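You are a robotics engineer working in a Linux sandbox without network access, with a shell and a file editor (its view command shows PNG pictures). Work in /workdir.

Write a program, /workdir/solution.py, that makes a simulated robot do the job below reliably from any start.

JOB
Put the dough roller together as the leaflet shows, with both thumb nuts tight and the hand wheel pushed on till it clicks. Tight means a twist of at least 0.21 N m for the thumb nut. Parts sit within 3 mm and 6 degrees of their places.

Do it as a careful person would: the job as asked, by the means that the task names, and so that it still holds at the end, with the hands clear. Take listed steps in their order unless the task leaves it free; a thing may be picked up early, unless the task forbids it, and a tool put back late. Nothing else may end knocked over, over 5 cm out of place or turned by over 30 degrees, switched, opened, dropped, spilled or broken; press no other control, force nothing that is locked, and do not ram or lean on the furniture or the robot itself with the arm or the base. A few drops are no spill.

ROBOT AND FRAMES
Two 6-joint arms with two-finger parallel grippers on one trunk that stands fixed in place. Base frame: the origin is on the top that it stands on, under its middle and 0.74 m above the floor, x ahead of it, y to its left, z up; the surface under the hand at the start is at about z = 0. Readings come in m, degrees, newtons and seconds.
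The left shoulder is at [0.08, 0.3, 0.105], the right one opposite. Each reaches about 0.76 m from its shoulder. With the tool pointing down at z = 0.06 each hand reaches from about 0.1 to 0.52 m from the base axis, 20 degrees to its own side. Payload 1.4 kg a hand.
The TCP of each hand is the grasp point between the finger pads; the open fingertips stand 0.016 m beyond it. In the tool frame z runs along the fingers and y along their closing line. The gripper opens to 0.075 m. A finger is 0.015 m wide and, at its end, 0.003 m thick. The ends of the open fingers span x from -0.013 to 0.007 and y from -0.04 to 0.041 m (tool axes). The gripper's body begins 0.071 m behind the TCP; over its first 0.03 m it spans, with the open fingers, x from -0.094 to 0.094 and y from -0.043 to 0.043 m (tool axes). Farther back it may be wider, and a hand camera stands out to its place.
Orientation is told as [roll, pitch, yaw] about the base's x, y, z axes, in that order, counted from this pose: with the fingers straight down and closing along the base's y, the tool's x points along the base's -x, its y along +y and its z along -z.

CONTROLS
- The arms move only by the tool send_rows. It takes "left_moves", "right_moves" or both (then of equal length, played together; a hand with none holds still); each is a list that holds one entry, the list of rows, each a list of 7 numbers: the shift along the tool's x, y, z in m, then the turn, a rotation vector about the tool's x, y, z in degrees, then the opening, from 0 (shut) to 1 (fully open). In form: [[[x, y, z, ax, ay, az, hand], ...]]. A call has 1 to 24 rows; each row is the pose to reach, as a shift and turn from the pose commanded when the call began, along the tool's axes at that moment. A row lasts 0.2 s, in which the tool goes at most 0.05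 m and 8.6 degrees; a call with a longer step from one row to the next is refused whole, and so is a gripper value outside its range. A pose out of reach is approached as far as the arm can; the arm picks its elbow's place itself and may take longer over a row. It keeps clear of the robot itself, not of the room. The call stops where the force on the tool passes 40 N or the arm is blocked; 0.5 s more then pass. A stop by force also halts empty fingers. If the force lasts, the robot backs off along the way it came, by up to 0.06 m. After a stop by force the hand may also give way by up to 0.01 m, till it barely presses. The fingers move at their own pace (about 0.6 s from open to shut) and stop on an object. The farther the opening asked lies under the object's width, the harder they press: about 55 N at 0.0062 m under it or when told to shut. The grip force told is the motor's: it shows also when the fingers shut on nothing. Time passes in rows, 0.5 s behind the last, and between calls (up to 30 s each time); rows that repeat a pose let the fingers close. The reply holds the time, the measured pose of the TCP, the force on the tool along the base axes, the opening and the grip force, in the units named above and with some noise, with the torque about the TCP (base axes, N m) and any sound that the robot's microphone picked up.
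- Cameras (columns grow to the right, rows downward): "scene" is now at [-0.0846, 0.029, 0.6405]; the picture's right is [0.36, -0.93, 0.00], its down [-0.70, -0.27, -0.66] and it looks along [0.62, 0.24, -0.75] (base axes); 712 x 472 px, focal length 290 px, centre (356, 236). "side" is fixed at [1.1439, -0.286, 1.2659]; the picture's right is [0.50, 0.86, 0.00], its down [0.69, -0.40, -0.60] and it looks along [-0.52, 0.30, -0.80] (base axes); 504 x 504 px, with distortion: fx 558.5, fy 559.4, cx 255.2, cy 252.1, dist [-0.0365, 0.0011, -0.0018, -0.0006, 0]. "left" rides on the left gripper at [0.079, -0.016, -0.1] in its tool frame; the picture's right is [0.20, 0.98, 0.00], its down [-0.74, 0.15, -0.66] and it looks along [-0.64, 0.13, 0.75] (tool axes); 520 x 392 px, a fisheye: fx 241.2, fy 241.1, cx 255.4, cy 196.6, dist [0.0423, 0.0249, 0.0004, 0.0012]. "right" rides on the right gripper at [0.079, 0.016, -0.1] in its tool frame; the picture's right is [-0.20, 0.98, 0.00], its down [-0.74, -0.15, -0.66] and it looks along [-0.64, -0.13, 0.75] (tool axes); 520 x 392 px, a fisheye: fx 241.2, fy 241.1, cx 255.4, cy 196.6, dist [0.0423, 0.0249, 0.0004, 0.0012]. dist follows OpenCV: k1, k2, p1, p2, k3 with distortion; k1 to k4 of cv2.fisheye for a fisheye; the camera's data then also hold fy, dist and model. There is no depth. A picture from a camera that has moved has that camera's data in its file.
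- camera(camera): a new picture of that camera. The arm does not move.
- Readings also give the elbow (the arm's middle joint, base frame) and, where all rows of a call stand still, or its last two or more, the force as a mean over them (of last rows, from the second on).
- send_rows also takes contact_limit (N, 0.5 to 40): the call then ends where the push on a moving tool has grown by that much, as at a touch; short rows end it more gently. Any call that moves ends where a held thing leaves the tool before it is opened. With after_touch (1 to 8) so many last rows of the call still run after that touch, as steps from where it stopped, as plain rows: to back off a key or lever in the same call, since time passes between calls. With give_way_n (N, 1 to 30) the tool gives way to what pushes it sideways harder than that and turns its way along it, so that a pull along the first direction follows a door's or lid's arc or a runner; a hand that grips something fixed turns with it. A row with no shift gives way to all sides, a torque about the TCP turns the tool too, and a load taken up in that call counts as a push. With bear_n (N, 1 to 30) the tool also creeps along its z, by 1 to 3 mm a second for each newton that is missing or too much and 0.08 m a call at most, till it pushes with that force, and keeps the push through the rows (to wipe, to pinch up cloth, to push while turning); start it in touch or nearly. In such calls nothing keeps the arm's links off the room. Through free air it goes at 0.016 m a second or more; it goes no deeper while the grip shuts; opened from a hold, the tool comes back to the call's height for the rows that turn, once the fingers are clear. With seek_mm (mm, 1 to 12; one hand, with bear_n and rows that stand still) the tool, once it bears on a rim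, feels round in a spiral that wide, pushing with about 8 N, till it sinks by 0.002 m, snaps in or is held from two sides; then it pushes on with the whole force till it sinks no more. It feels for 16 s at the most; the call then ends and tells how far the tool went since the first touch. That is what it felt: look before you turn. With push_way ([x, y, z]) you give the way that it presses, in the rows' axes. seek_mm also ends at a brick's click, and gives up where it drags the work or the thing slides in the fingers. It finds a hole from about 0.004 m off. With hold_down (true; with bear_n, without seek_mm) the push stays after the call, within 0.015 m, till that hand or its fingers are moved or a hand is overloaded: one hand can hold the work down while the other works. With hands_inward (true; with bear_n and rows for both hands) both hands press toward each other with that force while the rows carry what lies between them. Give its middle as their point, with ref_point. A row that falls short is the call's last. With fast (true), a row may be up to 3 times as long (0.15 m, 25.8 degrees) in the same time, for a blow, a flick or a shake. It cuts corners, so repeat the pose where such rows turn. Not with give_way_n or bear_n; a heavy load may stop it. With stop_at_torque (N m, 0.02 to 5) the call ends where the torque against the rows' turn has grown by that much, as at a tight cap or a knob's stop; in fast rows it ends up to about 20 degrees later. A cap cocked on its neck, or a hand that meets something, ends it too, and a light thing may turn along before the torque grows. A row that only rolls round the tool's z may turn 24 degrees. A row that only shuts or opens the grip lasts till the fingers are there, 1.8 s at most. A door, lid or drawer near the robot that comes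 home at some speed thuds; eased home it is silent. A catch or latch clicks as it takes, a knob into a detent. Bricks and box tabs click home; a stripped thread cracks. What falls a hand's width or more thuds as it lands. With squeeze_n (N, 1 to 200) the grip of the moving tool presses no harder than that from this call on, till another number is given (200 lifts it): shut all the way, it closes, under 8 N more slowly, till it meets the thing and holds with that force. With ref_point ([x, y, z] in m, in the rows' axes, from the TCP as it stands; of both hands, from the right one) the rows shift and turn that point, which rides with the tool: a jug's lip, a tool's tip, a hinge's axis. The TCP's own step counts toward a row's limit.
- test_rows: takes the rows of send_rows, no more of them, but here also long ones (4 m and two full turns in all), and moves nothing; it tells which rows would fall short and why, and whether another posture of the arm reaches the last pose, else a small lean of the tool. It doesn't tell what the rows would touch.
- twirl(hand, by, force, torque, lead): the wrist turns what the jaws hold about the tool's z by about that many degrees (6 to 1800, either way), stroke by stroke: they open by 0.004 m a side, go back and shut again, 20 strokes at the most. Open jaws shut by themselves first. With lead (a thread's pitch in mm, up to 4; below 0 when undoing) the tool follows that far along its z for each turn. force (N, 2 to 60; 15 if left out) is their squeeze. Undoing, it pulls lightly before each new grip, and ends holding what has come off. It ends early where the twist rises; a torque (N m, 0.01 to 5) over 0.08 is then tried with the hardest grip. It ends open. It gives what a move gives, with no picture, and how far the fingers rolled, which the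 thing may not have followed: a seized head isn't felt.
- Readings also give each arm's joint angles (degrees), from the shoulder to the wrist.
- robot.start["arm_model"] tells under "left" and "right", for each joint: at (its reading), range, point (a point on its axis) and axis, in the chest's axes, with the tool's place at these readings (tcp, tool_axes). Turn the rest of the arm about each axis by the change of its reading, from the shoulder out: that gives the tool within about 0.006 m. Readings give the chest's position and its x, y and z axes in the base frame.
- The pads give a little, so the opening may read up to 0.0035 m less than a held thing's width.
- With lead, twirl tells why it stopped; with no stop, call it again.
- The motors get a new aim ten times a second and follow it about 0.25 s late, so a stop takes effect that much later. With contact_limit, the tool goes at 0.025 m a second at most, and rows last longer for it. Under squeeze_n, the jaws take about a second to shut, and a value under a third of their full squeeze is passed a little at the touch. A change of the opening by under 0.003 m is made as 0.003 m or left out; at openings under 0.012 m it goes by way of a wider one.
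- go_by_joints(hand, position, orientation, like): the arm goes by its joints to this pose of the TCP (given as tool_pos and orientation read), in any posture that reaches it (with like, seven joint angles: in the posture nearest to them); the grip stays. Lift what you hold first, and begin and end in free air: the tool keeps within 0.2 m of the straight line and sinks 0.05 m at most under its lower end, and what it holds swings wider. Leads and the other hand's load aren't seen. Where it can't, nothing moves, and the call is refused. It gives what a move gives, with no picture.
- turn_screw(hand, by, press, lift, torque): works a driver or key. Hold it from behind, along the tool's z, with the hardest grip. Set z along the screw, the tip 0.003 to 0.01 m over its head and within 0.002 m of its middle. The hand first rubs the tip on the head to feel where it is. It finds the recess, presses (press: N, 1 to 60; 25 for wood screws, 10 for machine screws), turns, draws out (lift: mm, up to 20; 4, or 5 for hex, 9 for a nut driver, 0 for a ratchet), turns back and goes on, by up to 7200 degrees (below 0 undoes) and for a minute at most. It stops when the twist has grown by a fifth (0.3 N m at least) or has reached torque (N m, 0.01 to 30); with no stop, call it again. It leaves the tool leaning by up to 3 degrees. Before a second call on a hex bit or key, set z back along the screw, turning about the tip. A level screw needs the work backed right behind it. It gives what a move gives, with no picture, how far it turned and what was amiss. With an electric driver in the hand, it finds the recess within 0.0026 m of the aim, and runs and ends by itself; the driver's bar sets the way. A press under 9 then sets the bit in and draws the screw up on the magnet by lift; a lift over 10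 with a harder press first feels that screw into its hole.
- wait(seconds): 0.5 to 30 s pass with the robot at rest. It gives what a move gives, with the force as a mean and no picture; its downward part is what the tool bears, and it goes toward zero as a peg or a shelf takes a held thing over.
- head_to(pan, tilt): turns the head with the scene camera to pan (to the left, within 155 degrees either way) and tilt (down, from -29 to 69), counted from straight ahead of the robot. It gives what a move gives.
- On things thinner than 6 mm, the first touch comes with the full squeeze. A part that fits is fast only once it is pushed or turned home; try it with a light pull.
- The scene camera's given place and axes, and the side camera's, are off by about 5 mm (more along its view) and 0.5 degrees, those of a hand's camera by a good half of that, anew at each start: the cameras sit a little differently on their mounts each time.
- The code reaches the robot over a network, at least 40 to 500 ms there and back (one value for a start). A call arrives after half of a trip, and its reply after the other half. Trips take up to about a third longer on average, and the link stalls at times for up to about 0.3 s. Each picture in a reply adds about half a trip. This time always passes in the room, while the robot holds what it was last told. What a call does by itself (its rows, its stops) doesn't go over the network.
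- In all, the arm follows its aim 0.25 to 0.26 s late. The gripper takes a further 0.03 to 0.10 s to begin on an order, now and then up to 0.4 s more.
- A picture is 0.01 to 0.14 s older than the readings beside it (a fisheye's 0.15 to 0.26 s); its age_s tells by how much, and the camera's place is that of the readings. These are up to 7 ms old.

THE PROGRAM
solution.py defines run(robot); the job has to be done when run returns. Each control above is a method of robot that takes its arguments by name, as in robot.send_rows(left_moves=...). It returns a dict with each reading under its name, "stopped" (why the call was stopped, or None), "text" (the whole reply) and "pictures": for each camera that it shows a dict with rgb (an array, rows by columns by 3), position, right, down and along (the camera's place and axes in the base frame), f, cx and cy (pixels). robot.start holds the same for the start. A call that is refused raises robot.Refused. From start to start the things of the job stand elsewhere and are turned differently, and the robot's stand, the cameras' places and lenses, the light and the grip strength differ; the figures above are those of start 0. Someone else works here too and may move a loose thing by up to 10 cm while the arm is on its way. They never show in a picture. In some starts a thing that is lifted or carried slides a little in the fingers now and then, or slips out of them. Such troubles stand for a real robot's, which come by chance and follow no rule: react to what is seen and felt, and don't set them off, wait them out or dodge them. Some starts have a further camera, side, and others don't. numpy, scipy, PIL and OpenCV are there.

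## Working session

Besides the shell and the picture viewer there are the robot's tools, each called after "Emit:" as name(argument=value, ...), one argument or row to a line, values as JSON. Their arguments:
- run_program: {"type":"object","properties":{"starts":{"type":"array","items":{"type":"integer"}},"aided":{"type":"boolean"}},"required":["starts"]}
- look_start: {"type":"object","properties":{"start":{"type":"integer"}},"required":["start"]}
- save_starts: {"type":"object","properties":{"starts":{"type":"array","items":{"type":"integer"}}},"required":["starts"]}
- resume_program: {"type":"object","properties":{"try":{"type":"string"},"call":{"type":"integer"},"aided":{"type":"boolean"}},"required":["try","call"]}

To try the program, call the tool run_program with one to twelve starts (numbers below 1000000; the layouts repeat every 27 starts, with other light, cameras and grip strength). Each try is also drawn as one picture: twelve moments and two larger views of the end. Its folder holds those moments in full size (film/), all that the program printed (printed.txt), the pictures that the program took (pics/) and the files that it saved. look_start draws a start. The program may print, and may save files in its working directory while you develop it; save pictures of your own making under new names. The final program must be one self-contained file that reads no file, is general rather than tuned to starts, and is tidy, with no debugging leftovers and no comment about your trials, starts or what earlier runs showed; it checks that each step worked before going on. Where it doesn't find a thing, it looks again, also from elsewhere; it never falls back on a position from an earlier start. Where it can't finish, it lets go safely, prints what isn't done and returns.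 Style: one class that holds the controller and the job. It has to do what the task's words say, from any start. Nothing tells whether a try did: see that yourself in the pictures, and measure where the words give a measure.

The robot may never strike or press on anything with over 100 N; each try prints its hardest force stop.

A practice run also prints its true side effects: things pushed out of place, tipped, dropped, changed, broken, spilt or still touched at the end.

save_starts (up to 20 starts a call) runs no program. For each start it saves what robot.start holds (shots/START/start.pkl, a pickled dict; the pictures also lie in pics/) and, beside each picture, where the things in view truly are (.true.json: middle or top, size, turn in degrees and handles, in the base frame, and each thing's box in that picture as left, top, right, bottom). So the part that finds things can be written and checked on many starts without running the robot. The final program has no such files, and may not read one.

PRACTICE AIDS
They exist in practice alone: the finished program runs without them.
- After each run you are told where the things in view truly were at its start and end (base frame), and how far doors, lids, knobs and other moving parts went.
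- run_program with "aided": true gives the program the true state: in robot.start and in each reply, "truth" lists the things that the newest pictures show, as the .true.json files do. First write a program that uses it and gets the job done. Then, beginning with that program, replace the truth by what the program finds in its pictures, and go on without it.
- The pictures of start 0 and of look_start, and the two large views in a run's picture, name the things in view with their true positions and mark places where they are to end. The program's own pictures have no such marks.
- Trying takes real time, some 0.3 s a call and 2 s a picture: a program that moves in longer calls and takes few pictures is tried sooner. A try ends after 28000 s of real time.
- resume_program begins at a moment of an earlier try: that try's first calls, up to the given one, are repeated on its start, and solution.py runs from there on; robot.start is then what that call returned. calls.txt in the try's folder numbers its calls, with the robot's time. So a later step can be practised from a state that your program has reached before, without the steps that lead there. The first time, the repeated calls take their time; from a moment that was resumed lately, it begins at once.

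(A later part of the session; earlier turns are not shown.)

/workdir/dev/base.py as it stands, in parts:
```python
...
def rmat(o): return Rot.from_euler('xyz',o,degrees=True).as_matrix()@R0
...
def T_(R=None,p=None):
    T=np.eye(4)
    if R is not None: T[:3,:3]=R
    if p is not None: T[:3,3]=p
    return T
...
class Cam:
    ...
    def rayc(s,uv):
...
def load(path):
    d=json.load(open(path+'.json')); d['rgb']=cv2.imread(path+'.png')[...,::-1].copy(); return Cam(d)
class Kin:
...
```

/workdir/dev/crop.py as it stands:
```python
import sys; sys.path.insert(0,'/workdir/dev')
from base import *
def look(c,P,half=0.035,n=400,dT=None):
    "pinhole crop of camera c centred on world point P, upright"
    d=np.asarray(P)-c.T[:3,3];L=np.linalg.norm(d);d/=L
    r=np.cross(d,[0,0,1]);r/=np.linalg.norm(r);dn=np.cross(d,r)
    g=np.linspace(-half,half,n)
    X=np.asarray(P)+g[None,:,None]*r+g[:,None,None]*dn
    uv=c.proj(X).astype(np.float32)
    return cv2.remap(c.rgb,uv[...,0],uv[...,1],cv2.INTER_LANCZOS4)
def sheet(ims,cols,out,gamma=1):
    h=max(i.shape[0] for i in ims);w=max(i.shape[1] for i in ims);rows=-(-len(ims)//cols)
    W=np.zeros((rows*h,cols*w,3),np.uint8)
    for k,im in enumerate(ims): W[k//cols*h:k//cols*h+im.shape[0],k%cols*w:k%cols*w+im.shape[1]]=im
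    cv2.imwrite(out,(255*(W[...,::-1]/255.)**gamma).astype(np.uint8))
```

View /workdir/tmp/a.png

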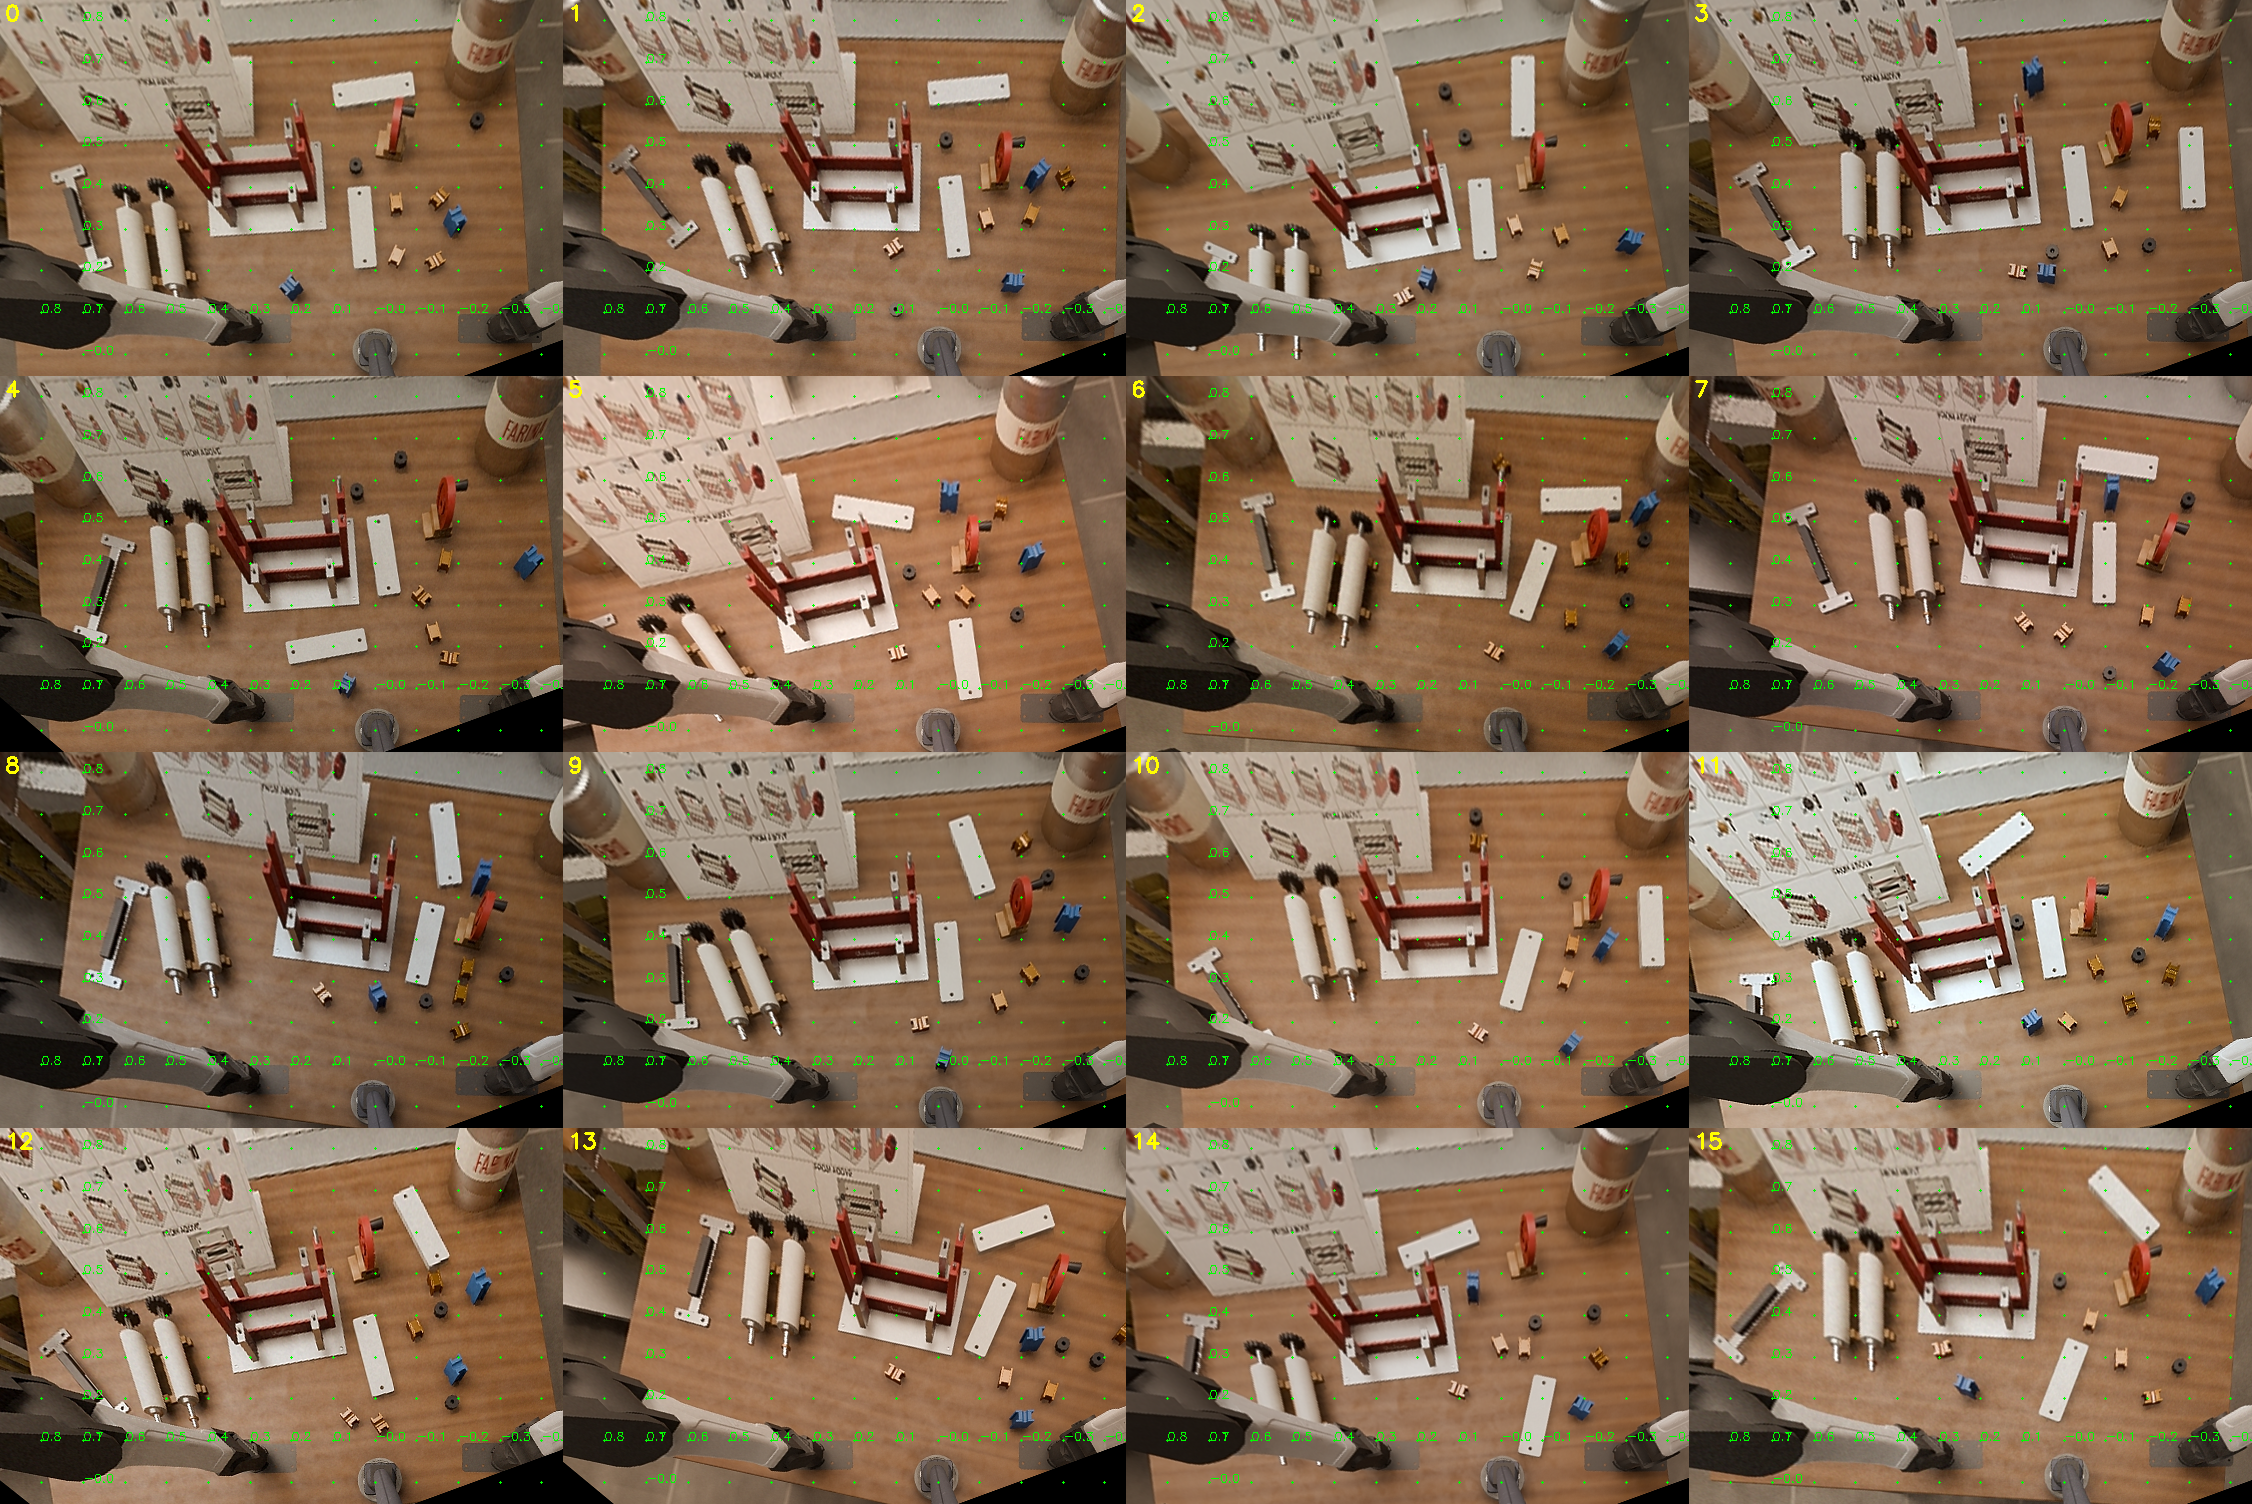

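View /workdir/tmp/b.png

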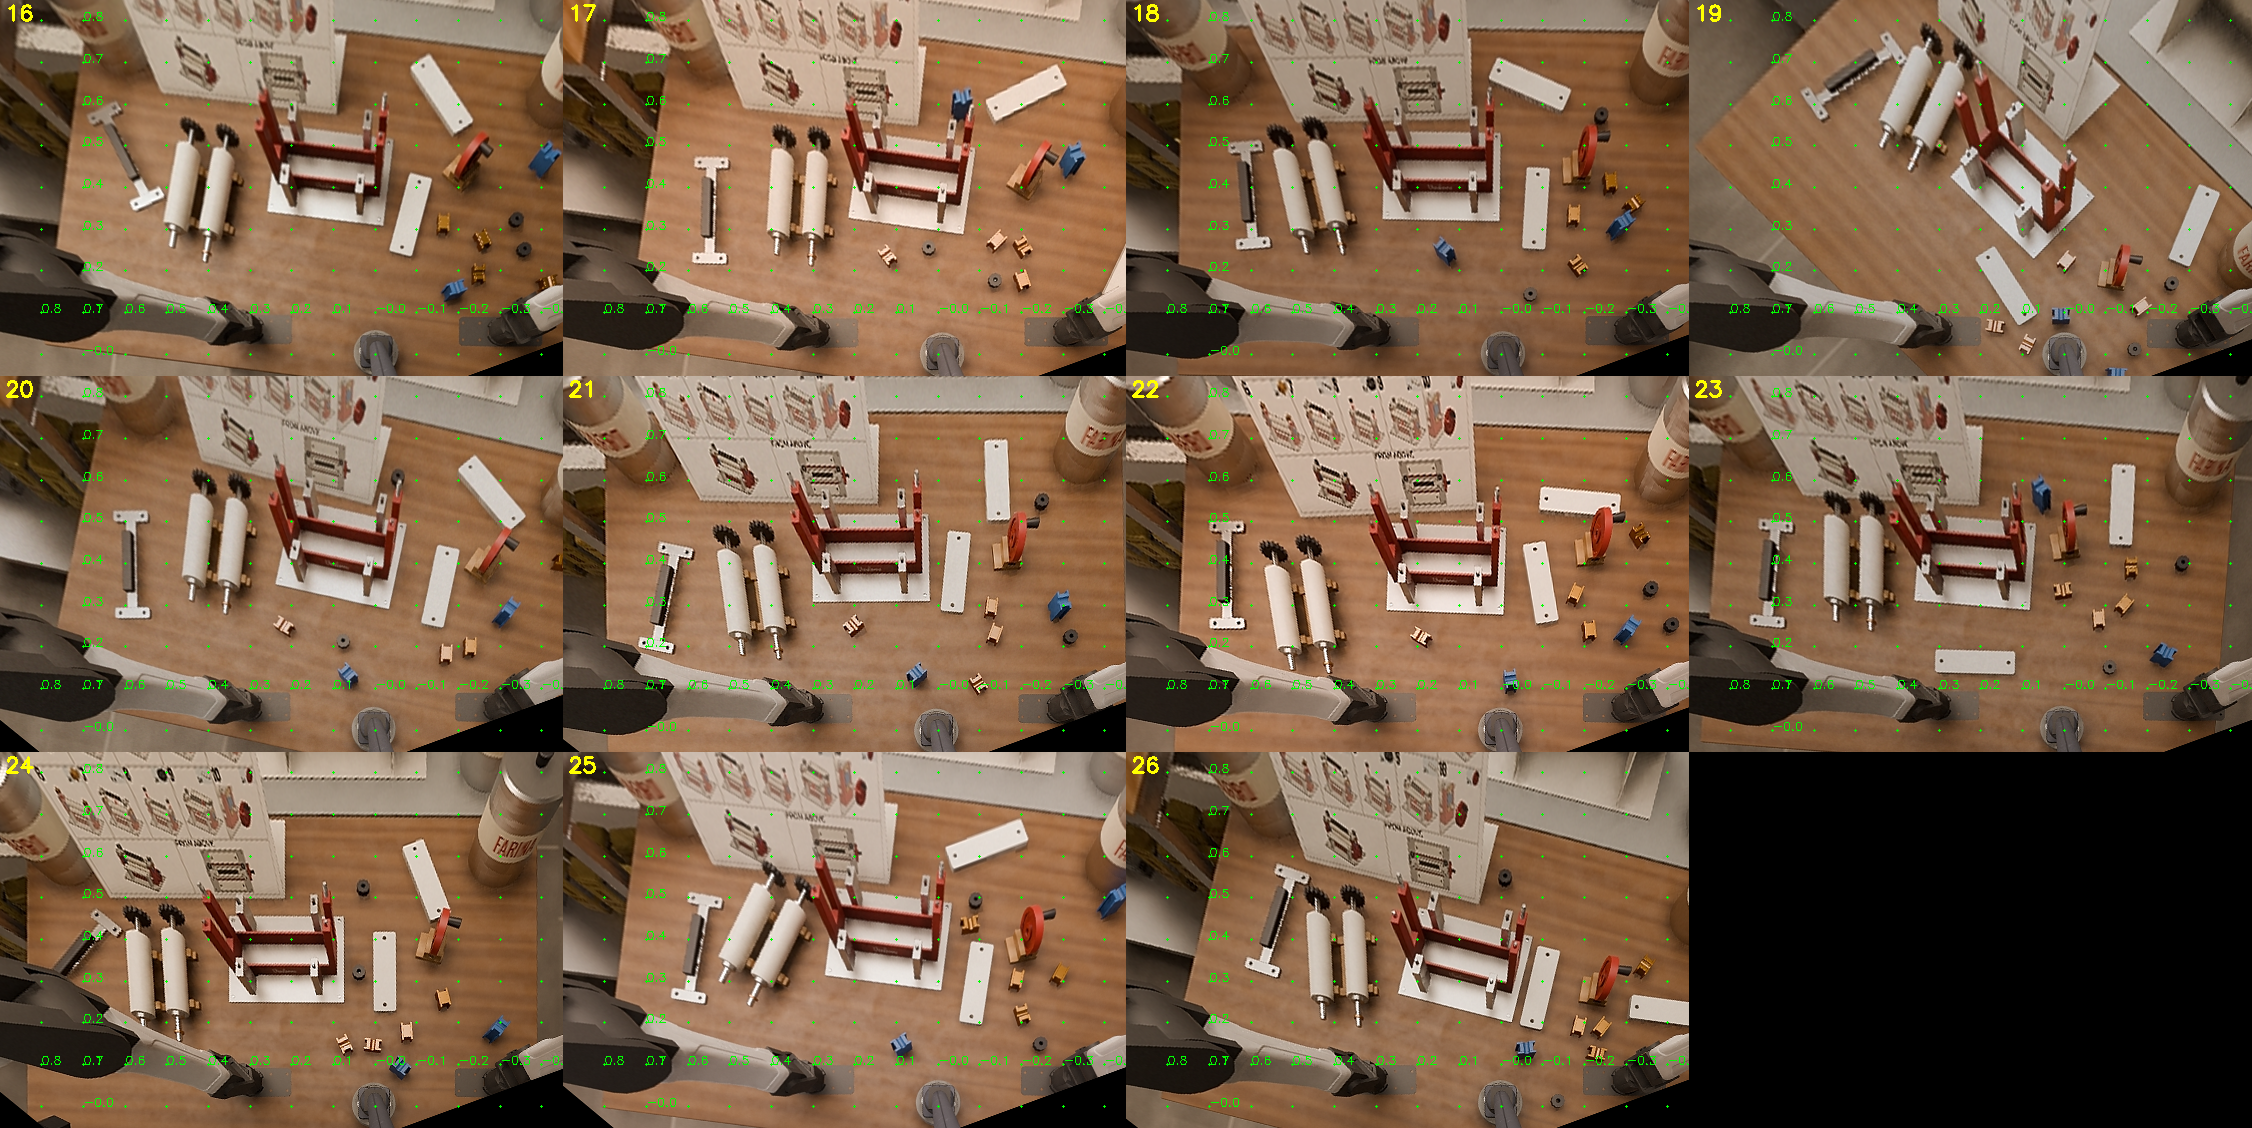

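```bash
cd /workdir; mkdir -p src; cat > src/a_geom.py <<'E'
"""Puts the dough roller together as its leaflet shows.

Every part is found by fitting its edge model to a picture. The hand's camera sees the held
part and the frame together, so a part is lined up by sight and then let down by feel.
Lengths are in metres and angles in radians, except in the models, which are in millimetres.
"""
from itertools import product
from types import SimpleNamespace as Record

import cv2
import numpy as np
from scipy.spatial.transform import Rotation

rad, norm = np.radians, np.linalg.norm
X, Y, Z = AXES = np.eye(3)
DOWN = np.diag([-1.0, 1.0, -1.0])


# ---------------------------------------------------------------- poses

def unit(v):
    return v / (norm(v, axis=-1, keepdims=True) + 1e-12)


def rot(vector):
    return Rotation.from_rotvec(np.array(vector, float)).as_matrix()


def rotvec(R):
    return Rotation.from_matrix(np.array(R, float)).as_rotvec()


def pose(R=AXES, p=(0, 0, 0)):
    T = np.zeros(np.broadcast_shapes(np.shape(R)[:-2], np.shape(p)[:-1]) + (4, 4))
    T[..., :3, :3], T[..., :3, 3], T[..., 3, 3] = R, p, 1
    return T


def shift(p):
    return pose(AXES, p)


def planar(x, y, yaw, z=0.0):
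    return pose(rot(np.multiply.outer(yaw, Z)), np.stack(np.broadcast_arrays(x, y, z), -1))


def inv(T):
    R = np.swapaxes(T[..., :3, :3], -1, -2)
    return pose(R, -(R @ T[..., :3, 3:])[..., 0])


def apply(T, P):
    return np.asarray(P) @ np.swapaxes(T[..., :3, :3], -1, -2) + (T[..., None, :3, 3] if T.ndim > 2 else T[:3, 3])


def twist(d):
    return pose(rot(d[3:]), d[:3])


def gap(A, B):
    """The shift and turn from pose A to pose B, along the outer axes."""
    return np.concatenate([B[..., :3, 3] - A[..., :3, 3],
                           rotvec(B[..., :3, :3] @ np.swapaxes(A[..., :3, :3], -1, -2))], -1)


def between(A, B, count):
    d = np.outer(np.arange(1, count + 1) / count, gap(A, B))
    return pose(rot(d[:, 3:]) @ A[:3, :3], A[:3, 3] + d[:, :3])


def yaw_of(T):
    return np.arctan2(T[..., 1, 0] - T[..., 0, 1], T[..., 0, 0] + T[..., 1, 1])


def wrap(angle, period=2 * np.pi):
    return (angle + period / 2) % period - period / 2


# ---------------------------------------------------------------- the arm's kinematics
# Joints: heading, shoulder, elbow, wrist pitch, wrist yaw, roll. `side` is 1 on the left, -1 on the right.

UPPER, FORE, CRANK, WRIST = 0.264, np.hypot(0.245, 0.06), np.arctan2(0.06, 0.245), 0.074
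SHOULDER = np.array([0.02, 0.105])
TOOL = np.array([0.044, 0.0, 0.165])
LOW, HIGH = rad([-148, -88, 2, -88, -88, -118]), rad([148, 118, 175, 88, 88, 118])


def arm_base(side):
    return np.array([0.06, 0.3 * side, 0.0])


def forward(side, q):
    """The tool's pose, a point on each joint's axis, and these axes."""
    q = np.asarray(q, float)
    zero = 0 * q[..., 0]
    out = np.stack([np.cos(q[..., 0]), np.sin(q[..., 0]), zero], -1)
    across = np.cross(Z, out)
    pitch = np.cumsum(q[..., 1:4], -1)[..., None]
    points = [arm_base(side) + 0 * out, arm_base(side) + SHOULDER[0] * out + SHOULDER[1] * Z]
    for length, angle in zip((UPPER, FORE, WRIST), np.moveaxis(pitch, -2, 0) - np.reshape([0, CRANK, 0], (3,) + (1,) * q.ndim)):
        link = np.sin(angle) * out + np.cos(angle) * Z
        points.append(points[-1] + length * link)
    hinge = np.cross(link, across)
    yaw, roll = q[..., 4:5], q[..., 5:6]
    z = np.cos(yaw) * link + np.sin(yaw) * across
    x = np.sin(roll) * np.cross(hinge, z) - np.cos(roll) * hinge
    R = np.stack([x, np.cross(z, x), z], -1)
    return (pose(R, points[-1] + R @ TOOL), np.stack(points + points[-1:], -2),
            np.stack([Z + 0 * out, across, across, across, hinge, z], -2))


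def jacobian(side, q, point=None):
    T, points, axes = forward(side, q)
    return np.vstack([np.cross(axes, (T[:3, 3] if point is None else point) - points).T, axes.T])


def inverse(side, T):
    """Joint angles for tool poses; NaN beyond the arm's length."""
    x, z = T[..., :3, 0], T[..., :3, 2]
    w = T[..., :3, 3] - T[..., :3, :3] @ TOOL - arm_base(side)
    heading = np.arctan2(w[..., 1], w[..., 0])
    out = unit(w * [1, 1, 0])
    across = np.cross(Z, out)
    pitch = np.pi - np.arctan2((z * out).sum(-1), -z[..., 2])
    hinge = -np.cos(pitch)[..., None] * out + np.sin(pitch)[..., None] * Z
    roll = np.arctan2((x * np.cross(hinge, z)).sum(-1), -(x * hinge).sum(-1))
    r = (w * out).sum(-1) - SHOULDER[0] - WRIST * np.sin(pitch)
    h = w[..., 2] - SHOULDER[1] - WRIST * np.cos(pitch)
    cos = (r * r + h * h - UPPER ** 2 - FORE ** 2) / (2 * UPPER * FORE)
    bend = np.arccos(np.where(np.abs(cos) <= 1, cos, np.nan))
    shoulder = np.arctan2(r, h) - np.arctan2(FORE * np.sin(bend), UPPER + FORE * np.cos(bend))
    return np.stack([heading, shoulder, bend + CRANK, wrap(pitch - shoulder - bend - CRANK),
                     np.arcsin(np.clip((z * across).sum(-1), -1, 1)), roll], -1)


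E
cat > tmp/t10.py <<'E'
exec(open('src/a_geom.py').read())
import pickle,sys
sys.path.insert(0,'dev');import base
rows=[];rng=np.random.default_rng(0)
for s in range(0,40,3):
    d=pickle.load(open(f'shots/{s}/start.pkl','rb'))
    for h,side in (('left',1),('right',-1)):
        j=np.array(d['arm_model'][h]['at'])[[0,1,3,4,5,6]];q=rad([-side*j[0],j[1],j[2],j[3],side*(j[4]-90),-side*j[5]])
        T=forward(side,q)[0];m=d['arm_model'][h];K=base.Kin(m,np.array([0,0,.105]))
        Tm=base.T_(base.rmat(d[h+'_orientation']),d[h+'_tool_pos'])
        p=np.array(m['point']);ax=np.array(m['axis'])
        W=K.pt[4]+K.ax[4]*((K.pt[5]-K.pt[4])@K.ax[4])
        c=base.Cam(d['pictures'][h]);Mt=inv(Tm)@c.T
        print(s,h,(gap(T,K.M)*[1e3,1e3,1e3,57.3,57.3,57.3]).round(2),(gap(T,Tm)*1e3)[:3].round(2),np.abs(inverse(side,T)-q).max().round(6),(1e3*norm(W-K.pt[3])).round(2),(1e3*K.M[:3,:3].T@(K.M[:3,3]-W)).round(2),(Mt[:3,3]*1e3).round(2),c.f.round(1),c.c)
print(d['pictures']['left']['position'],d['pictures']['left']['right'],d['pictures']['left'].keys())
E
python3 tmp/t10.py
```

```text
0 left [ 0.01  0.05 -1.21 -0.    0.    0.01] [ 0.21  0.15 -1.21] 0.0 74.0 [4.4020e+01 7.0000e-02 1.6622e+02] [ 79.2  -17.32 -99.54] [241.2 241.1] [255.4 196.6]
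0 right [-0.05  0.02 -1.29  0.    0.01  0.  ] [-0.15  0.02 -1.29] 0.0 74.07 [ 4.4020e+01 -3.0000e-02  1.6627e+02] [ 79.17  17.19 -99.98] [241.2 241.1] [255.4 196.6]
3 left [ 0.32 -0.06 -1.24 -0.01  0.    0.  ] [ 0.32  0.04 -1.54] 0.0 73.96 [4.3970e+01 3.0000e-02 1.6633e+02] [  78.91  -17.41 -100.02] [241.2 241.1] [255.4 196.6]
3 right [ 0.02 -0.03 -1.33 -0.    0.01 -0.01] [-0.18 -0.03 -1.33] 0.0 73.99 [ 43.93  -0.   166.32] [  79.02   17.54 -100.1 ] [241.2 241.1] [255.4 196.6]
6 left [ 0.28 -0.12 -1.21  0.01  0.    0.  ] [ 0.38 -0.02 -1.21] 0.0 74.05 [ 4.3940e+01 -7.0000e-02  1.6628e+02] [ 79.19 -17.31 -99.35] [241.2 241.1] [255.4 196.6]
6 right [ 0.    0.05 -1.28  0.   -0.   -0.  ] [ 0.   -0.05 -1.18] 0.0 73.99 [ 44.01   0.   166.32] [  79.12   17.43 -100.09] [241.2 241.1] [255.4 196.6]
9 left [-0.01 -0.05 -1.21  0.   -0.   -0.  ] [ 0.09  0.05 -1.01] 0.0 73.99 [ 4.4020e+01 -5.0000e-02  1.6627e+02] [ 79.03 -17.22 -99.14] [241.2 241.1] [255.4 196.6]
9 right [-0.01 -0.04 -1.23 -0.01 -0.   -0.  ] [ 0.19 -0.14 -1.13] 0.0 73.94 [4.4020e+01 2.0000e-02 1.6631e+02] [  79.6    17.36 -100.13] [241.2 241.1] [255.4 196.6]
12 left [-0.03  0.02 -1.29  0.    0.    0.  ] [-0.13  0.02 -1.29] 0.0 74.04 [ 4.4010e+01 -1.0000e-02  1.6632e+02] [ 78.84 -17.26 -99.51] [241.2 241.1] [255.4 196.6]
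12 right [-0.01  0.03 -1.21  0.   -0.01  0.01] [-0.11  0.13 -1.21] 0.0 74.03 [ 4.4050e+01 -1.0000e-02  1.6624e+02] [  78.94   17.24 -100.04] [241.2 241.1] [255.4 196.6]
15 left [ 0.32 -0.08 -1.33 -0.    0.01 -0.  ] [ 0.22  0.02 -1.23] 0.0 74.03 [4.404e+01 5.000e-02 1.663e+02] [ 78.78 -17.5  -99.56] [241.2 241.1] [255.4 196.6]
15 right [-0.01 -0.   -1.28 -0.01  0.01 -0.  ] [-0.11 -0.1  -1.38] 0.0 73.94 [ 4.4030e+01 -3.0000e-02  1.6633e+02] [ 78.97  17.69 -99.98] [241.2 241.1] [255.4 196.6]
18 left [-0.05 -0.07 -1.33  0.    0.01  0.01] [-0.15 -0.07 -1.33] 0.0 73.98 [ 4.4020e+01 -3.0000e-02  1.6638e+02] [ 78.71 -17.3  -99.52] [241.2 241.1] [255.4 196.6]
18 right [-0.04  0.05 -1.25  0.   -0.    0.  ] [-0.24 -0.15 -1.25] 0.0 74.01 [ 4.4000e+01 -1.0000e-02  1.6627e+02] [  78.91   17.48 -100.13] [241.2 241.1] [255.4 196.6]
21 left [ 0.05 -0.05 -1.27 -0.    0.   -0.  ] [ 0.15 -0.15 -1.37] 0.0 73.96 [ 4.3920e+01 -3.0000e-02  1.6632e+02] [ 79.08 -17.21 -99.55] [241.2 241.1] [255.4 196.6]
21 right [ 0.    0.04 -1.19  0.01 -0.01 -0.  ] [-0.1  -0.16 -1.09] 0.0 74.02 [ 4.4040e+01 -1.0000e-02  1.6623e+02] [  78.99   17.64 -100.06] [241.2 241.1] [255.4 196.6]
24 left [-0.19 -0.1  -1.33 -0.01  0.01  0.  ] [-0.09 -0.1  -1.43] 0.0 74.04 [ 4.4070e+01 -3.0000e-02  1.6627e+02] [ 79.   -17.52 -99.78] [241.2 241.1] [255.4 196.6]
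24 right [-0.02  0.07 -1.27 -0.01  0.01  0.  ] [-0.02  0.07 -1.27] 0.0 73.99 [4.404e+01 4.000e-02 1.663e+02] [  79.15   17.35 -100.24] [241.2 241.1] [255.4 196.6]
27 left [ 0.02  0.05 -1.25  0.   -0.    0.  ] [ 0.02 -0.15 -1.15] 0.0 74.0 [4.3920e+01 6.0000e-02 1.6632e+02] [ 78.8  -17.11 -99.34] [241.2 241.1] [255.4 196.6]
27 right [ 0.04  0.03 -1.32 -0.    0.   -0.  ] [ 0.04  0.03 -1.32] 0.0 73.97 [4.3940e+01 2.0000e-02 1.6636e+02] [  79.1    17.4  -100.32] [241.2 241.1] [255.4 196.6]
30 left [ 0.23 -0.04 -1.29  0.    0.   -0.  ] [ 0.33 -0.04 -1.49] 0.0 73.97 [4.4000e+01 5.0000e-02 1.6633e+02] [ 79.04 -17.39 -99.72] [241.2 241.1] [255.4 196.6]
30 right [ 0.02  0.04 -1.3  -0.   -0.   -0.  ] [ 0.02  0.04 -1.2 ] 0.0 73.97 [ 43.97  -0.   166.36] [ 79.22  17.44 -99.9 ] [241.2 241.1] [255.4 196.6]
33 left [ 0.25 -0.11 -1.29  0.01  0.01 -0.  ] [ 0.25 -0.01 -1.29] 0.0 74.0 [4.401e+01 1.000e-02 1.663e+02] [ 78.85 -17.39 -99.65] [241.2 241.1] [255.4 196.6]
33 right [-0.06  0.05 -1.29  0.01  0.01  0.01] [-0.06  0.15 -1.09] 0.0 74.0 [4.4040e+01 4.0000e-02 1.6621e+02] [  79.12   17.23 -100.09] [241.2 241.1] [255.4 196.6]
36 left [ 0.01 -0.03 -1.29 -0.    0.01  0.01] [ 0.01 -0.03 -1.19] 0.0 74.1 [ 4.3940e+01 -1.0000e-02  1.6625e+02] [ 79.03 -17.12 -99.24] [241.2 241.1] [255.4 196.6]
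36 right [-0.01 -0.04 -1.23 -0.01  0.   -0.  ] [ 0.19 -0.14 -1.33] 0.0 73.94 [4.4010e+01 2.0000e-02 1.6631e+02] [  79.3    17.37 -100.23] [241.2 241.1] [255.4 196.6]
39 left [-0.01 -0.06 -1.25  0.    0.   -0.  ] [-0.11 -0.06 -1.25] 0.0 73.94 [ 4.4000e+01 -2.0000e-02  1.6632e+02] [ 78.94 -17.27 -99.71] [241.2 241.1] [255.4 196.6]
39 right [-0.01  0.01 -1.28  0.    0.   -0.  ] [-0.01  0.11 -1.48] 0.0 74.03 [ 4.3970e+01 -1.0000e-02  1.6633e+02] [  79.14   17.45 -100.53] [241.2 241.1] [255.4 196.6]
[0.3106 0.2046 0.2431] [-0.1971  0.9803 -0.0176] dict_keys(['position', 'right', 'down', 'along', 'f', 'cx', 'cy', 'fy', 'dist', 'model', 'age_s', 'rgb'])
```

```bash
cd /workdir; sed -i 's/0.044, 0.0, 0.165/0.044, 0.0, 0.1663/' src/a_geom.py; cat > tmp/t11.py <<'E'
exec(open('src/a_geom.py').read())
import pickle
Fs=pickle.load(open('tmp/frames.pkl','rb'))
ts=np.arange(-50,65,5)
def rng(side,F,p,head,m4=5):
    R=rot(rad(head)*Z)@rot(-np.outer(rad(ts),Y))@DOWN
    q=inverse(side,F@pose(R,p));ok=np.all((q>LOW+rad([3,3,20,3,3,3]))&(q<HIGH-rad([3,3,3,m4,3,3])),1)
    if not ok.any(): return '.'.center(13)
    s='';prev=False
    runs=np.split(ts[ok],np.flatnonzero(np.diff(ts[ok])>5)+1)
    return ' '.join('%d:%d'%(r[0],r[-1]) for r in runs).center(13)
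for name,p,heads in (('bridge',(0,0,.178),(90,-90)),('farplate',(.068,0,.104),(90,-90)),('nearplate',(-.068,0,.104),(90,-90)),('blueR',(0,-.116,.186),(0,180,90,-90)),('nutR',(.028,-.116,.182),(-40,-20,0,20,45,70))):
    print(name,heads)
    for s in range(27):
        F=planar(*Fs[s][:2,3],yaw_of(Fs[s]));print('%2d'%s,'L','|'.join(rng(1,F,p,h) for h in heads),' R','|'.join(rng(-1,F,p,h) for h in heads))
E
python3 tmp/t11.py
```

```text
bridge (90, -90)
 0 L       .      |      .        R       .      |      .      
 1 L    -50:-25   |    40:55      R     55:60    |      .      
 2 L    -50:-20   |    20:50      R     60:60    |      .      
 3 L    -50:-20   |    30:60      R     60:60    |      .      
 4 L    -50:-20   |    25:60      R     55:60    |      .      
 5 L    -50:-20   |    20:50      R     60:60    |      .      
 6 L    -50:-30   |    40:60      R     50:60    |      .      
 7 L    -50:-30   |    45:60      R     45:60    |      .      
 8 L    -50:-35   |    50:60      R     45:60    |      .      
 9 L    -50:-15   |    25:60      R     55:60    |      .      
10 L    -50:-20   |    30:60      R     55:60    |      .      
11 L    -50:-15   |    20:55      R       .      |      .      
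12 L    -50:-15   |    25:60      R       .      |      .      
13 L    -50:-45   |      .        R     40:60    |      .      
14 L    -45:-25   |      .        R       .      |      .      
15 L       .      |      .        R       .      |      .      
16 L    -50:-30   |    45:60      R     45:60    |      .      
17 L    -50:-25   |    35:60      R     35:60    |      .      
18 L    -50:-25   |    35:60      R     50:60    |      .      
19 L       .      |      .        R     35:60    |      .      
20 L    -50:-35   |    55:60      R     40:60    |      .      
21 L    -50:-20   |    30:60      R     55:60    |      .      
22 L    -50:-15   |    25:60      R     45:60    |      .      
23 L       .      |      .        R     60:60    |      .      
24 L    -50:-25   |      .        R     55:60    |      .      
25 L    -50:-25   |    35:60      R     40:60    |      .      
26 L    -50:-15   |    25:60      R     25:60    |      .      
farplate (90, -90)
 0 L     -50:10   |    -5:50      R       .      |      .      
 1 L     -50:0    |    10:60      R     60:60    |      .      
 2 L     -50:20   |    -20:60     R       .      |      .      
 3 L     -50:5    |     5:60      R       .      |      .      
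 4 L     -50:5    |     5:60      R     60:60    |      .      
 5 L     -50:20   |    -20:60     R       .      |      .      
 6 L    -50:-15   |    30:60      R     55:60    |      .      
 7 L    -50:-25   |    40:60      R     50:60    |      .      
 8 L    -50:-30   |    45:60      R     50:60    |      .      
 9 L     -50:0    |    10:60      R     60:60    |      .      
10 L     -50:-5   |    15:60      R     60:60    |      .      
11 L     -50:15   |    -15:60     R       .      |      .      
12 L     -50:5    |     0:60      R       .      |      .      
13 L    -50:-40   |      .        R     40:60    |      .      
14 L     -50:20   |    -15:60     R       .      |      .      
15 L       .      |      .        R       .      |      .      
16 L    -50:-20   |    35:60      R     50:60    |      .      
17 L    -50:-15   |    30:60      R     35:60    |      .      
18 L    -50:-10   |    25:60      R     55:60    |      .      
19 L     35:55    |   -50:-15     R     25:60    |      .      
20 L    -50:-25   |    45:60      R     40:60    |      .      
21 L     -50:-5   |    15:60      R     60:60    |      .      
22 L     -50:0    |    10:60      R     45:60    |      .      
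23 L     -50:0    |    10:45      R       .      |      .      
24 L     -50:15   |    -15:60     R     55:60    |      .      
25 L     -50:-5   |    15:60      R     40:60    |      .      
26 L     -50:5    |     5:60      R     20:60    |      .      
nearplate (90, -90)
 0 L     -50:30   |    -35:55     R     50:60    |      .      
 1 L     -50:15   |    -20:60     R     35:60    |      .      
 2 L     -50:10   |    -25:60     R     40:60    |      .      
 3 L     -50:10   |    -20:60     R     40:60    |      .      
 4 L     -50:5    |    -20:60     R     35:60    |      .      
 5 L     -50:5    |    -25:60     R     40:60    |      .      
 6 L     -50:10   |    -10:60     R     25:60    |      .      
 7 L     -50:10   |    -5:60      R     25:60    |      .      
 8 L     -50:10   |    -5:60      R     25:60    |      .      
 9 L     -50:0    |    -15:60     R     30:60    |      .      
10 L     -50:0    |    -10:60     R     30:60    |      .      
11 L     -50:10   |    -25:60     R     45:60    |      .      
12 L     -50:5    |    -20:60     R     40:60    |      .      
13 L     -50:15   |    -10:60     R     20:60    |      .      
14 L     -50:20   |    -30:60     R     45:60    |      .      
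15 L     -50:25   |    -25:60     R     45:60    |      .      
16 L     -50:10   |    -10:60     R     25:60    |      .      
17 L     -50:0    |    -5:60      R     15:60    |      .      
18 L     -50:10   |    -10:60     R     30:60    |      .      
19 L     -20:60   |    -50:20     R     25:60    |      .      
20 L     -50:15   |    -10:60     R     20:60    |      .      
21 L     -50:10   |    -15:60     R     30:60    |      .      
22 L     -50:0    |    -15:60     R     20:60    |      .      
23 L     -50:30   |    -35:60     R     40:60    |      .      
24 L     -50:20   |    -30:60     R     35:60    |      .      
25 L     -50:10   |    -15:60     R     20:60    |      .      
26 L     -50:5    |    -20:60     R     10:60    |      .      
blueR (0, 180, 90, -90)
 0 L     15:60    |      .      |   -50:-20   |    30:60      R     55:60    |      .      |    55:60    |      .      
 1 L     20:60    |      .      |   -50:-20   |    30:60      R     40:60    |      .      |    35:60    |      .      
 2 L     15:60    |      .      |   -50:-20   |    15:60      R     45:60    |      .      |    45:60    |      .      
 3 L     20:60    |      .      |   -50:-20   |    30:60      R     45:60    |      .      |    50:60    |      .      
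 4 L     20:60    |      .      |   -50:-30   |    25:60      R     40:60    |      .      |    40:60    |      .      
 5 L     15:60    |      .      |   -50:-30   |    15:60      R     45:60    |      .      |    45:60    |      .      
 6 L     30:60    |      .      |   -50:-25   |    40:60      R     35:60    |      .      |    35:60    |      .      
 7 L     30:60    |      .      |   -50:-30   |    40:60      R     30:60    |      .      |    30:60    |      .      
 8 L     30:60    |      .      |   -50:-30   |    45:60      R     30:60    |      .      |    30:60    |      .      
 9 L     25:60    |      .      |      .      |    30:60      R     35:60    |      .      |    40:60    |      .      
10 L     25:60    |      .      |      .      |    30:60      R     35:60    |      .      |    40:60    |      .      
11 L     15:60    |      .      |   -50:-20   |    20:60      R     50:60    |      .      |    50:60    |      .      
12 L     20:60    |      .      |   -50:-30   |    25:60      R     45:60    |      .      |    50:60    |      .      
13 L     30:60    |      .      |   -50:-30   |    45:60      R     30:60    |      .      |    25:60    |      .      
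14 L     15:60    |      .      |   -50:-15   |    20:60      R     50:60    |      .      |    45:60    |      .      
15 L     25:60    |      .      |   -50:-30   |    45:60      R     55:60    |      .      |    50:60    |      .      
16 L     30:60    |      .      |   -50:-25   |    40:60      R     30:60    |      .      |    30:60    |      .      
17 L     35:60    |      .      |      .      |    40:60      R     25:60    |      .      |    25:60    |      .      
18 L     25:60    |      .      |   -50:-25   |    35:60      R     35:60    |      .      |    35:60    |      .      
19 L     15:60    |      .      |      .      |      .        R       .      |      .      |    20:60    |      .      
20 L     30:60    |      .      |   -50:-30   |    40:60      R     30:60    |      .      |    25:60    |      .      
21 L     25:60    |      .      |   -50:-25   |    30:60      R     35:60    |      .      |    40:60    |      .      
22 L     25:60    |      .      |      .      |    30:60      R     30:60    |      .      |    30:60    |      .      
23 L     20:60    |      .      |   -50:-25   |    35:60      R     50:60    |      .      |    40:60    |      .      
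24 L     15:60    |      .      |   -50:-15   |    20:60      R     45:60    |      .      |    35:60    |      .      
25 L     25:60    |      .      |   -50:-20   |    30:60      R     30:60    |      .      |    25:60    |      .      
26 L     20:60    |      .      |      .      |    25:60      R     25:60    |   -50:-20   |    15:60    |      .      
nutR (-40, -20, 0, 20, 45, 70)
 0 L     15:60    |    15:60    |    20:60    |    20:60    |    45:60    |      .        R       .      |      .      |    60:60    |    50:60    |    45:60    |    50:60    
 1 L     20:60    |    20:60    |    25:60    |    30:60    |      .      |      .        R       .      |      .      |    45:60    |    35:60    |    35:60    |    35:60    
 2 L     15:60    |    15:60    |    15:60    |    20:60    |      .      |   -50:-35     R       .      |      .      |    50:60    |    40:60    |    40:60    |    40:60    
 3 L     20:60    |    20:60    |    25:60    |    30:60    |      .      |      .        R       .      |      .      |    50:60    |    40:60    |    40:60    |    45:60    
 4 L     20:60    |    20:60    |    25:60    |    30:60    |      .      |      .        R       .      |    60:60    |    40:60    |    35:60    |    35:60    |    40:60    
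 5 L     10:60    |    15:60    |    15:60    |    20:60    |      .      |   -50:-25     R       .      |      .      |    45:60    |    40:60    |    40:60    |    40:60    
 6 L     30:60    |    30:60    |    30:60    |    40:60    |      .      |      .        R       .      |    50:60    |    35:60    |    30:60    |    30:60    |    30:60    
 7 L     30:60    |    30:60    |    35:60    |    45:60    |      .      |      .        R       .      |    45:60    |    35:60    |    30:60    |    25:60    |    30:60    
 8 L     35:60    |    35:60    |    35:60    |    45:60    |      .      |      .        R       .      |    45:60    |    35:60    |    30:60    |    25:60    |    30:60    
 9 L     20:60    |    25:60    |    25:60    |    35:60    |      .      |      .        R       .      |    55:60    |    40:60    |    35:60    |    35:60    |    40:60    
10 L     25:60    |    25:60    |    30:60    |    40:60    |      .      |      .        R       .      |    50:60    |    40:60    |    35:60    |    35:60    |    35:60    
11 L     15:60    |    15:60    |    15:60    |    20:60    |      .      |      .        R       .      |      .      |    50:60    |    45:60    |    45:60    |    45:60    
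12 L     20:60    |    20:60    |    20:60    |    30:60    |      .      |      .        R       .      |      .      |    50:60    |    45:60    |    40:60    |    45:60    
13 L     30:60    |    30:60    |    35:60    |    40:60    |      .      |      .        R       .      |    50:60    |    30:60    |    25:60    |    25:60    |    25:60    
14 L     15:60    |    15:60    |    15:60    |    20:60    |      .      |      .        R       .      |      .      |    50:60    |    45:60    |    40:60    |    45:60    
15 L     25:60    |    25:60    |    25:60    |    30:60    |    60:60    |      .        R       .      |      .      |    55:60    |    45:60    |    45:60    |    45:60    
16 L     30:60    |    30:60    |    30:60    |    40:60    |      .      |      .        R       .      |    50:60    |    35:60    |    30:60    |    25:60    |    30:60    
17 L     30:60    |    30:60    |    35:60    |    45:60    |      .      |      .        R       .      |    35:60    |    25:60    |    20:60    |    20:60    |    25:60    
18 L     25:60    |    25:60    |    30:60    |    40:60    |      .      |      .        R       .      |    50:60    |    40:60    |    35:60    |    30:60    |    35:60    
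19 L     20:60    |    20:60    |    20:60    |    20:60    |    25:60    |      .        R       .      |   -50:-30   |      .      |    50:60    |    20:60    |    20:60    
20 L     30:60    |    30:60    |    30:60    |    40:60    |      .      |      .        R       .      |    50:60    |    30:60    |    25:60    |    25:60    |    25:60    
21 L     25:60    |    25:60    |    25:60    |    35:60    |      .      |      .        R       .      |    55:60    |    40:60    |    35:60    |    35:60    |    35:60    
22 L     25:60    |    25:60    |    25:60    |    35:60    |      .      |      .        R       .      |    45:60    |    30:60    |    25:60    |    25:60    |    25:60    
23 L     20:60    |    20:60    |    20:60    |    25:60    |    45:60    |      .        R       .      |      .      |    55:60    |    40:60    |    40:60    |    40:60    
24 L     15:60    |    15:60    |    15:60    |    20:60    |      .      |      .        R       .      |      .      |    45:60    |    35:60    |    35:60    |    35:60    
25 L     25:60    |    25:60    |    25:60    |    35:60    |      .      |      .        R       .      |    55:60    |    30:60    |    25:60    |    25:60    |    25:60    
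26 L     20:60    |    20:60    |    25:60    |    30:60    |      .      |      .        R       .      |      .      |    25:60    |    20:60    |    15:60    |    15:60    
```

```bash
cd /workdir; cat > tmp/t12.py <<'E'
import sys; sys.path.insert(0,'dev')
from mframe import *
from crop import sheet
D='runs/011_start0/pics/'
cs=[load(D+n+'_left') for n in ('059','066','073')];W=[0,.037,.075]
M=np.array([[0.20282,-0.73845,-0.64308,0.07905],[0.97922,0.15315,0.13296,-0.0174],[0.0003,-0.65669,0.75416,-0.1001],[0,0,0,1.]])
def tri(s,*px):
    A=np.zeros((3,3));b=np.zeros(3);L=[]
    for c,w,p in zip(cs,W,px):
        if p is None: continue
        u=np.array([519-((p[0]+.5)/3-.5+90),391-((p[1]+.5)/3-.5)]);d=M[:3,:3]@c.rayc(u);o=M[:3,3]-[0,s*w/2,0]
        Pm=np.eye(3)-np.outer(d,d);A+=Pm;b+=Pm@o;L.append((Pm,o))
    X=np.linalg.solve(A,b);return (X*1e3).round(1),[round(np.linalg.norm(Pm@(X-o))*1e3,2) for Pm,o in L]
print('A tip',tri(1,(520,688),(420,668),(330,652)))
print('A shoulder',tri(1,(345,368),(218,368),(103,360)))
print('A top',tri(1,(320,218),(176,226),(66,236)))
print('A inner top',tri(1,(487,283),(320,272),(183,272)))
print('A carriage end low',tri(1,(858,312),(678,282),(498,264)))
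print('A carriage end top',tri(1,(884,200),(688,182),(502,176)))
print('B tip',tri(-1,(524,688),(632,708),(734,720)))
print('B kink',tri(-1,(562,605),(678,620),(805,640)))
print('B shoulder',tri(-1,(735,378),(900,405),(1043,440)))
print('B top',tri(-1,(744,315),(916,355),(1066,390)))
print('B inner top',tri(-1,(556,292),(740,318),(912,352)))
E
python3 tmp/t12.py; python3 - <<'E'
import sys;sys.path.insert(0,'/workdir/dev')
from base import *;from crop import sheet
ims=[]
for s in (3,8,12,21):
    im=cv2.imread(f'/workdir/shots/{s}/pics/000_right.png')[::-1,:,::-1][:260,90:470];im=cv2.resize(im,None,fx=3,fy=3,interpolation=cv2.INTER_CUBIC);ims.append((255*(im/255.)**.6).astype(np.uint8))
sheet(ims,2,'/workdir/tmp/b.png')
E
```

```text
A tip (array([ 8.6, -2.4, 11.2]), [np.float64(0.25), np.float64(0.48), np.float64(0.25)])
A shoulder (array([ 11.5,  18. , -54.3]), [np.float64(0.55), np.float64(0.58), np.float64(0.15)])
A top (array([  8.6,  19.8, -72.2]), [np.float64(0.49), np.float64(0.44), np.float64(0.5)])
A inner top (array([ 11. ,   0.5, -67.1]), [np.float64(0.2), np.float64(0.33), np.float64(0.19)])
A carriage end low (array([  9.1, -37.8, -68.4]), [np.float64(0.1), np.float64(0.21), np.float64(0.12)])
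A carriage end top (array([  7.3, -37.8, -78.7]), [np.float64(1.3), np.float64(0.47), np.float64(1.21)])
B tip (array([10.8, -4. ,  7.7]), [np.float64(0.25), np.float64(0.65), np.float64(0.45)])
B kink (array([  9.6,  -9. , -15.7]), [np.float64(0.43), np.float64(0.57), np.float64(0.29)])
B shoulder (array([  9.6, -26.8, -58.4]), [np.float64(0.14), np.float64(0.38), np.float64(0.25)])
B top (array([  9.5, -26.4, -65.4]), [np.float64(0.57), np.float64(0.41), np.float64(0.33)])
B inner top (array([ 10.6,  -7. , -66.2]), [np.float64(0.28), np.float64(0.32), np.float64(0.3)])
```

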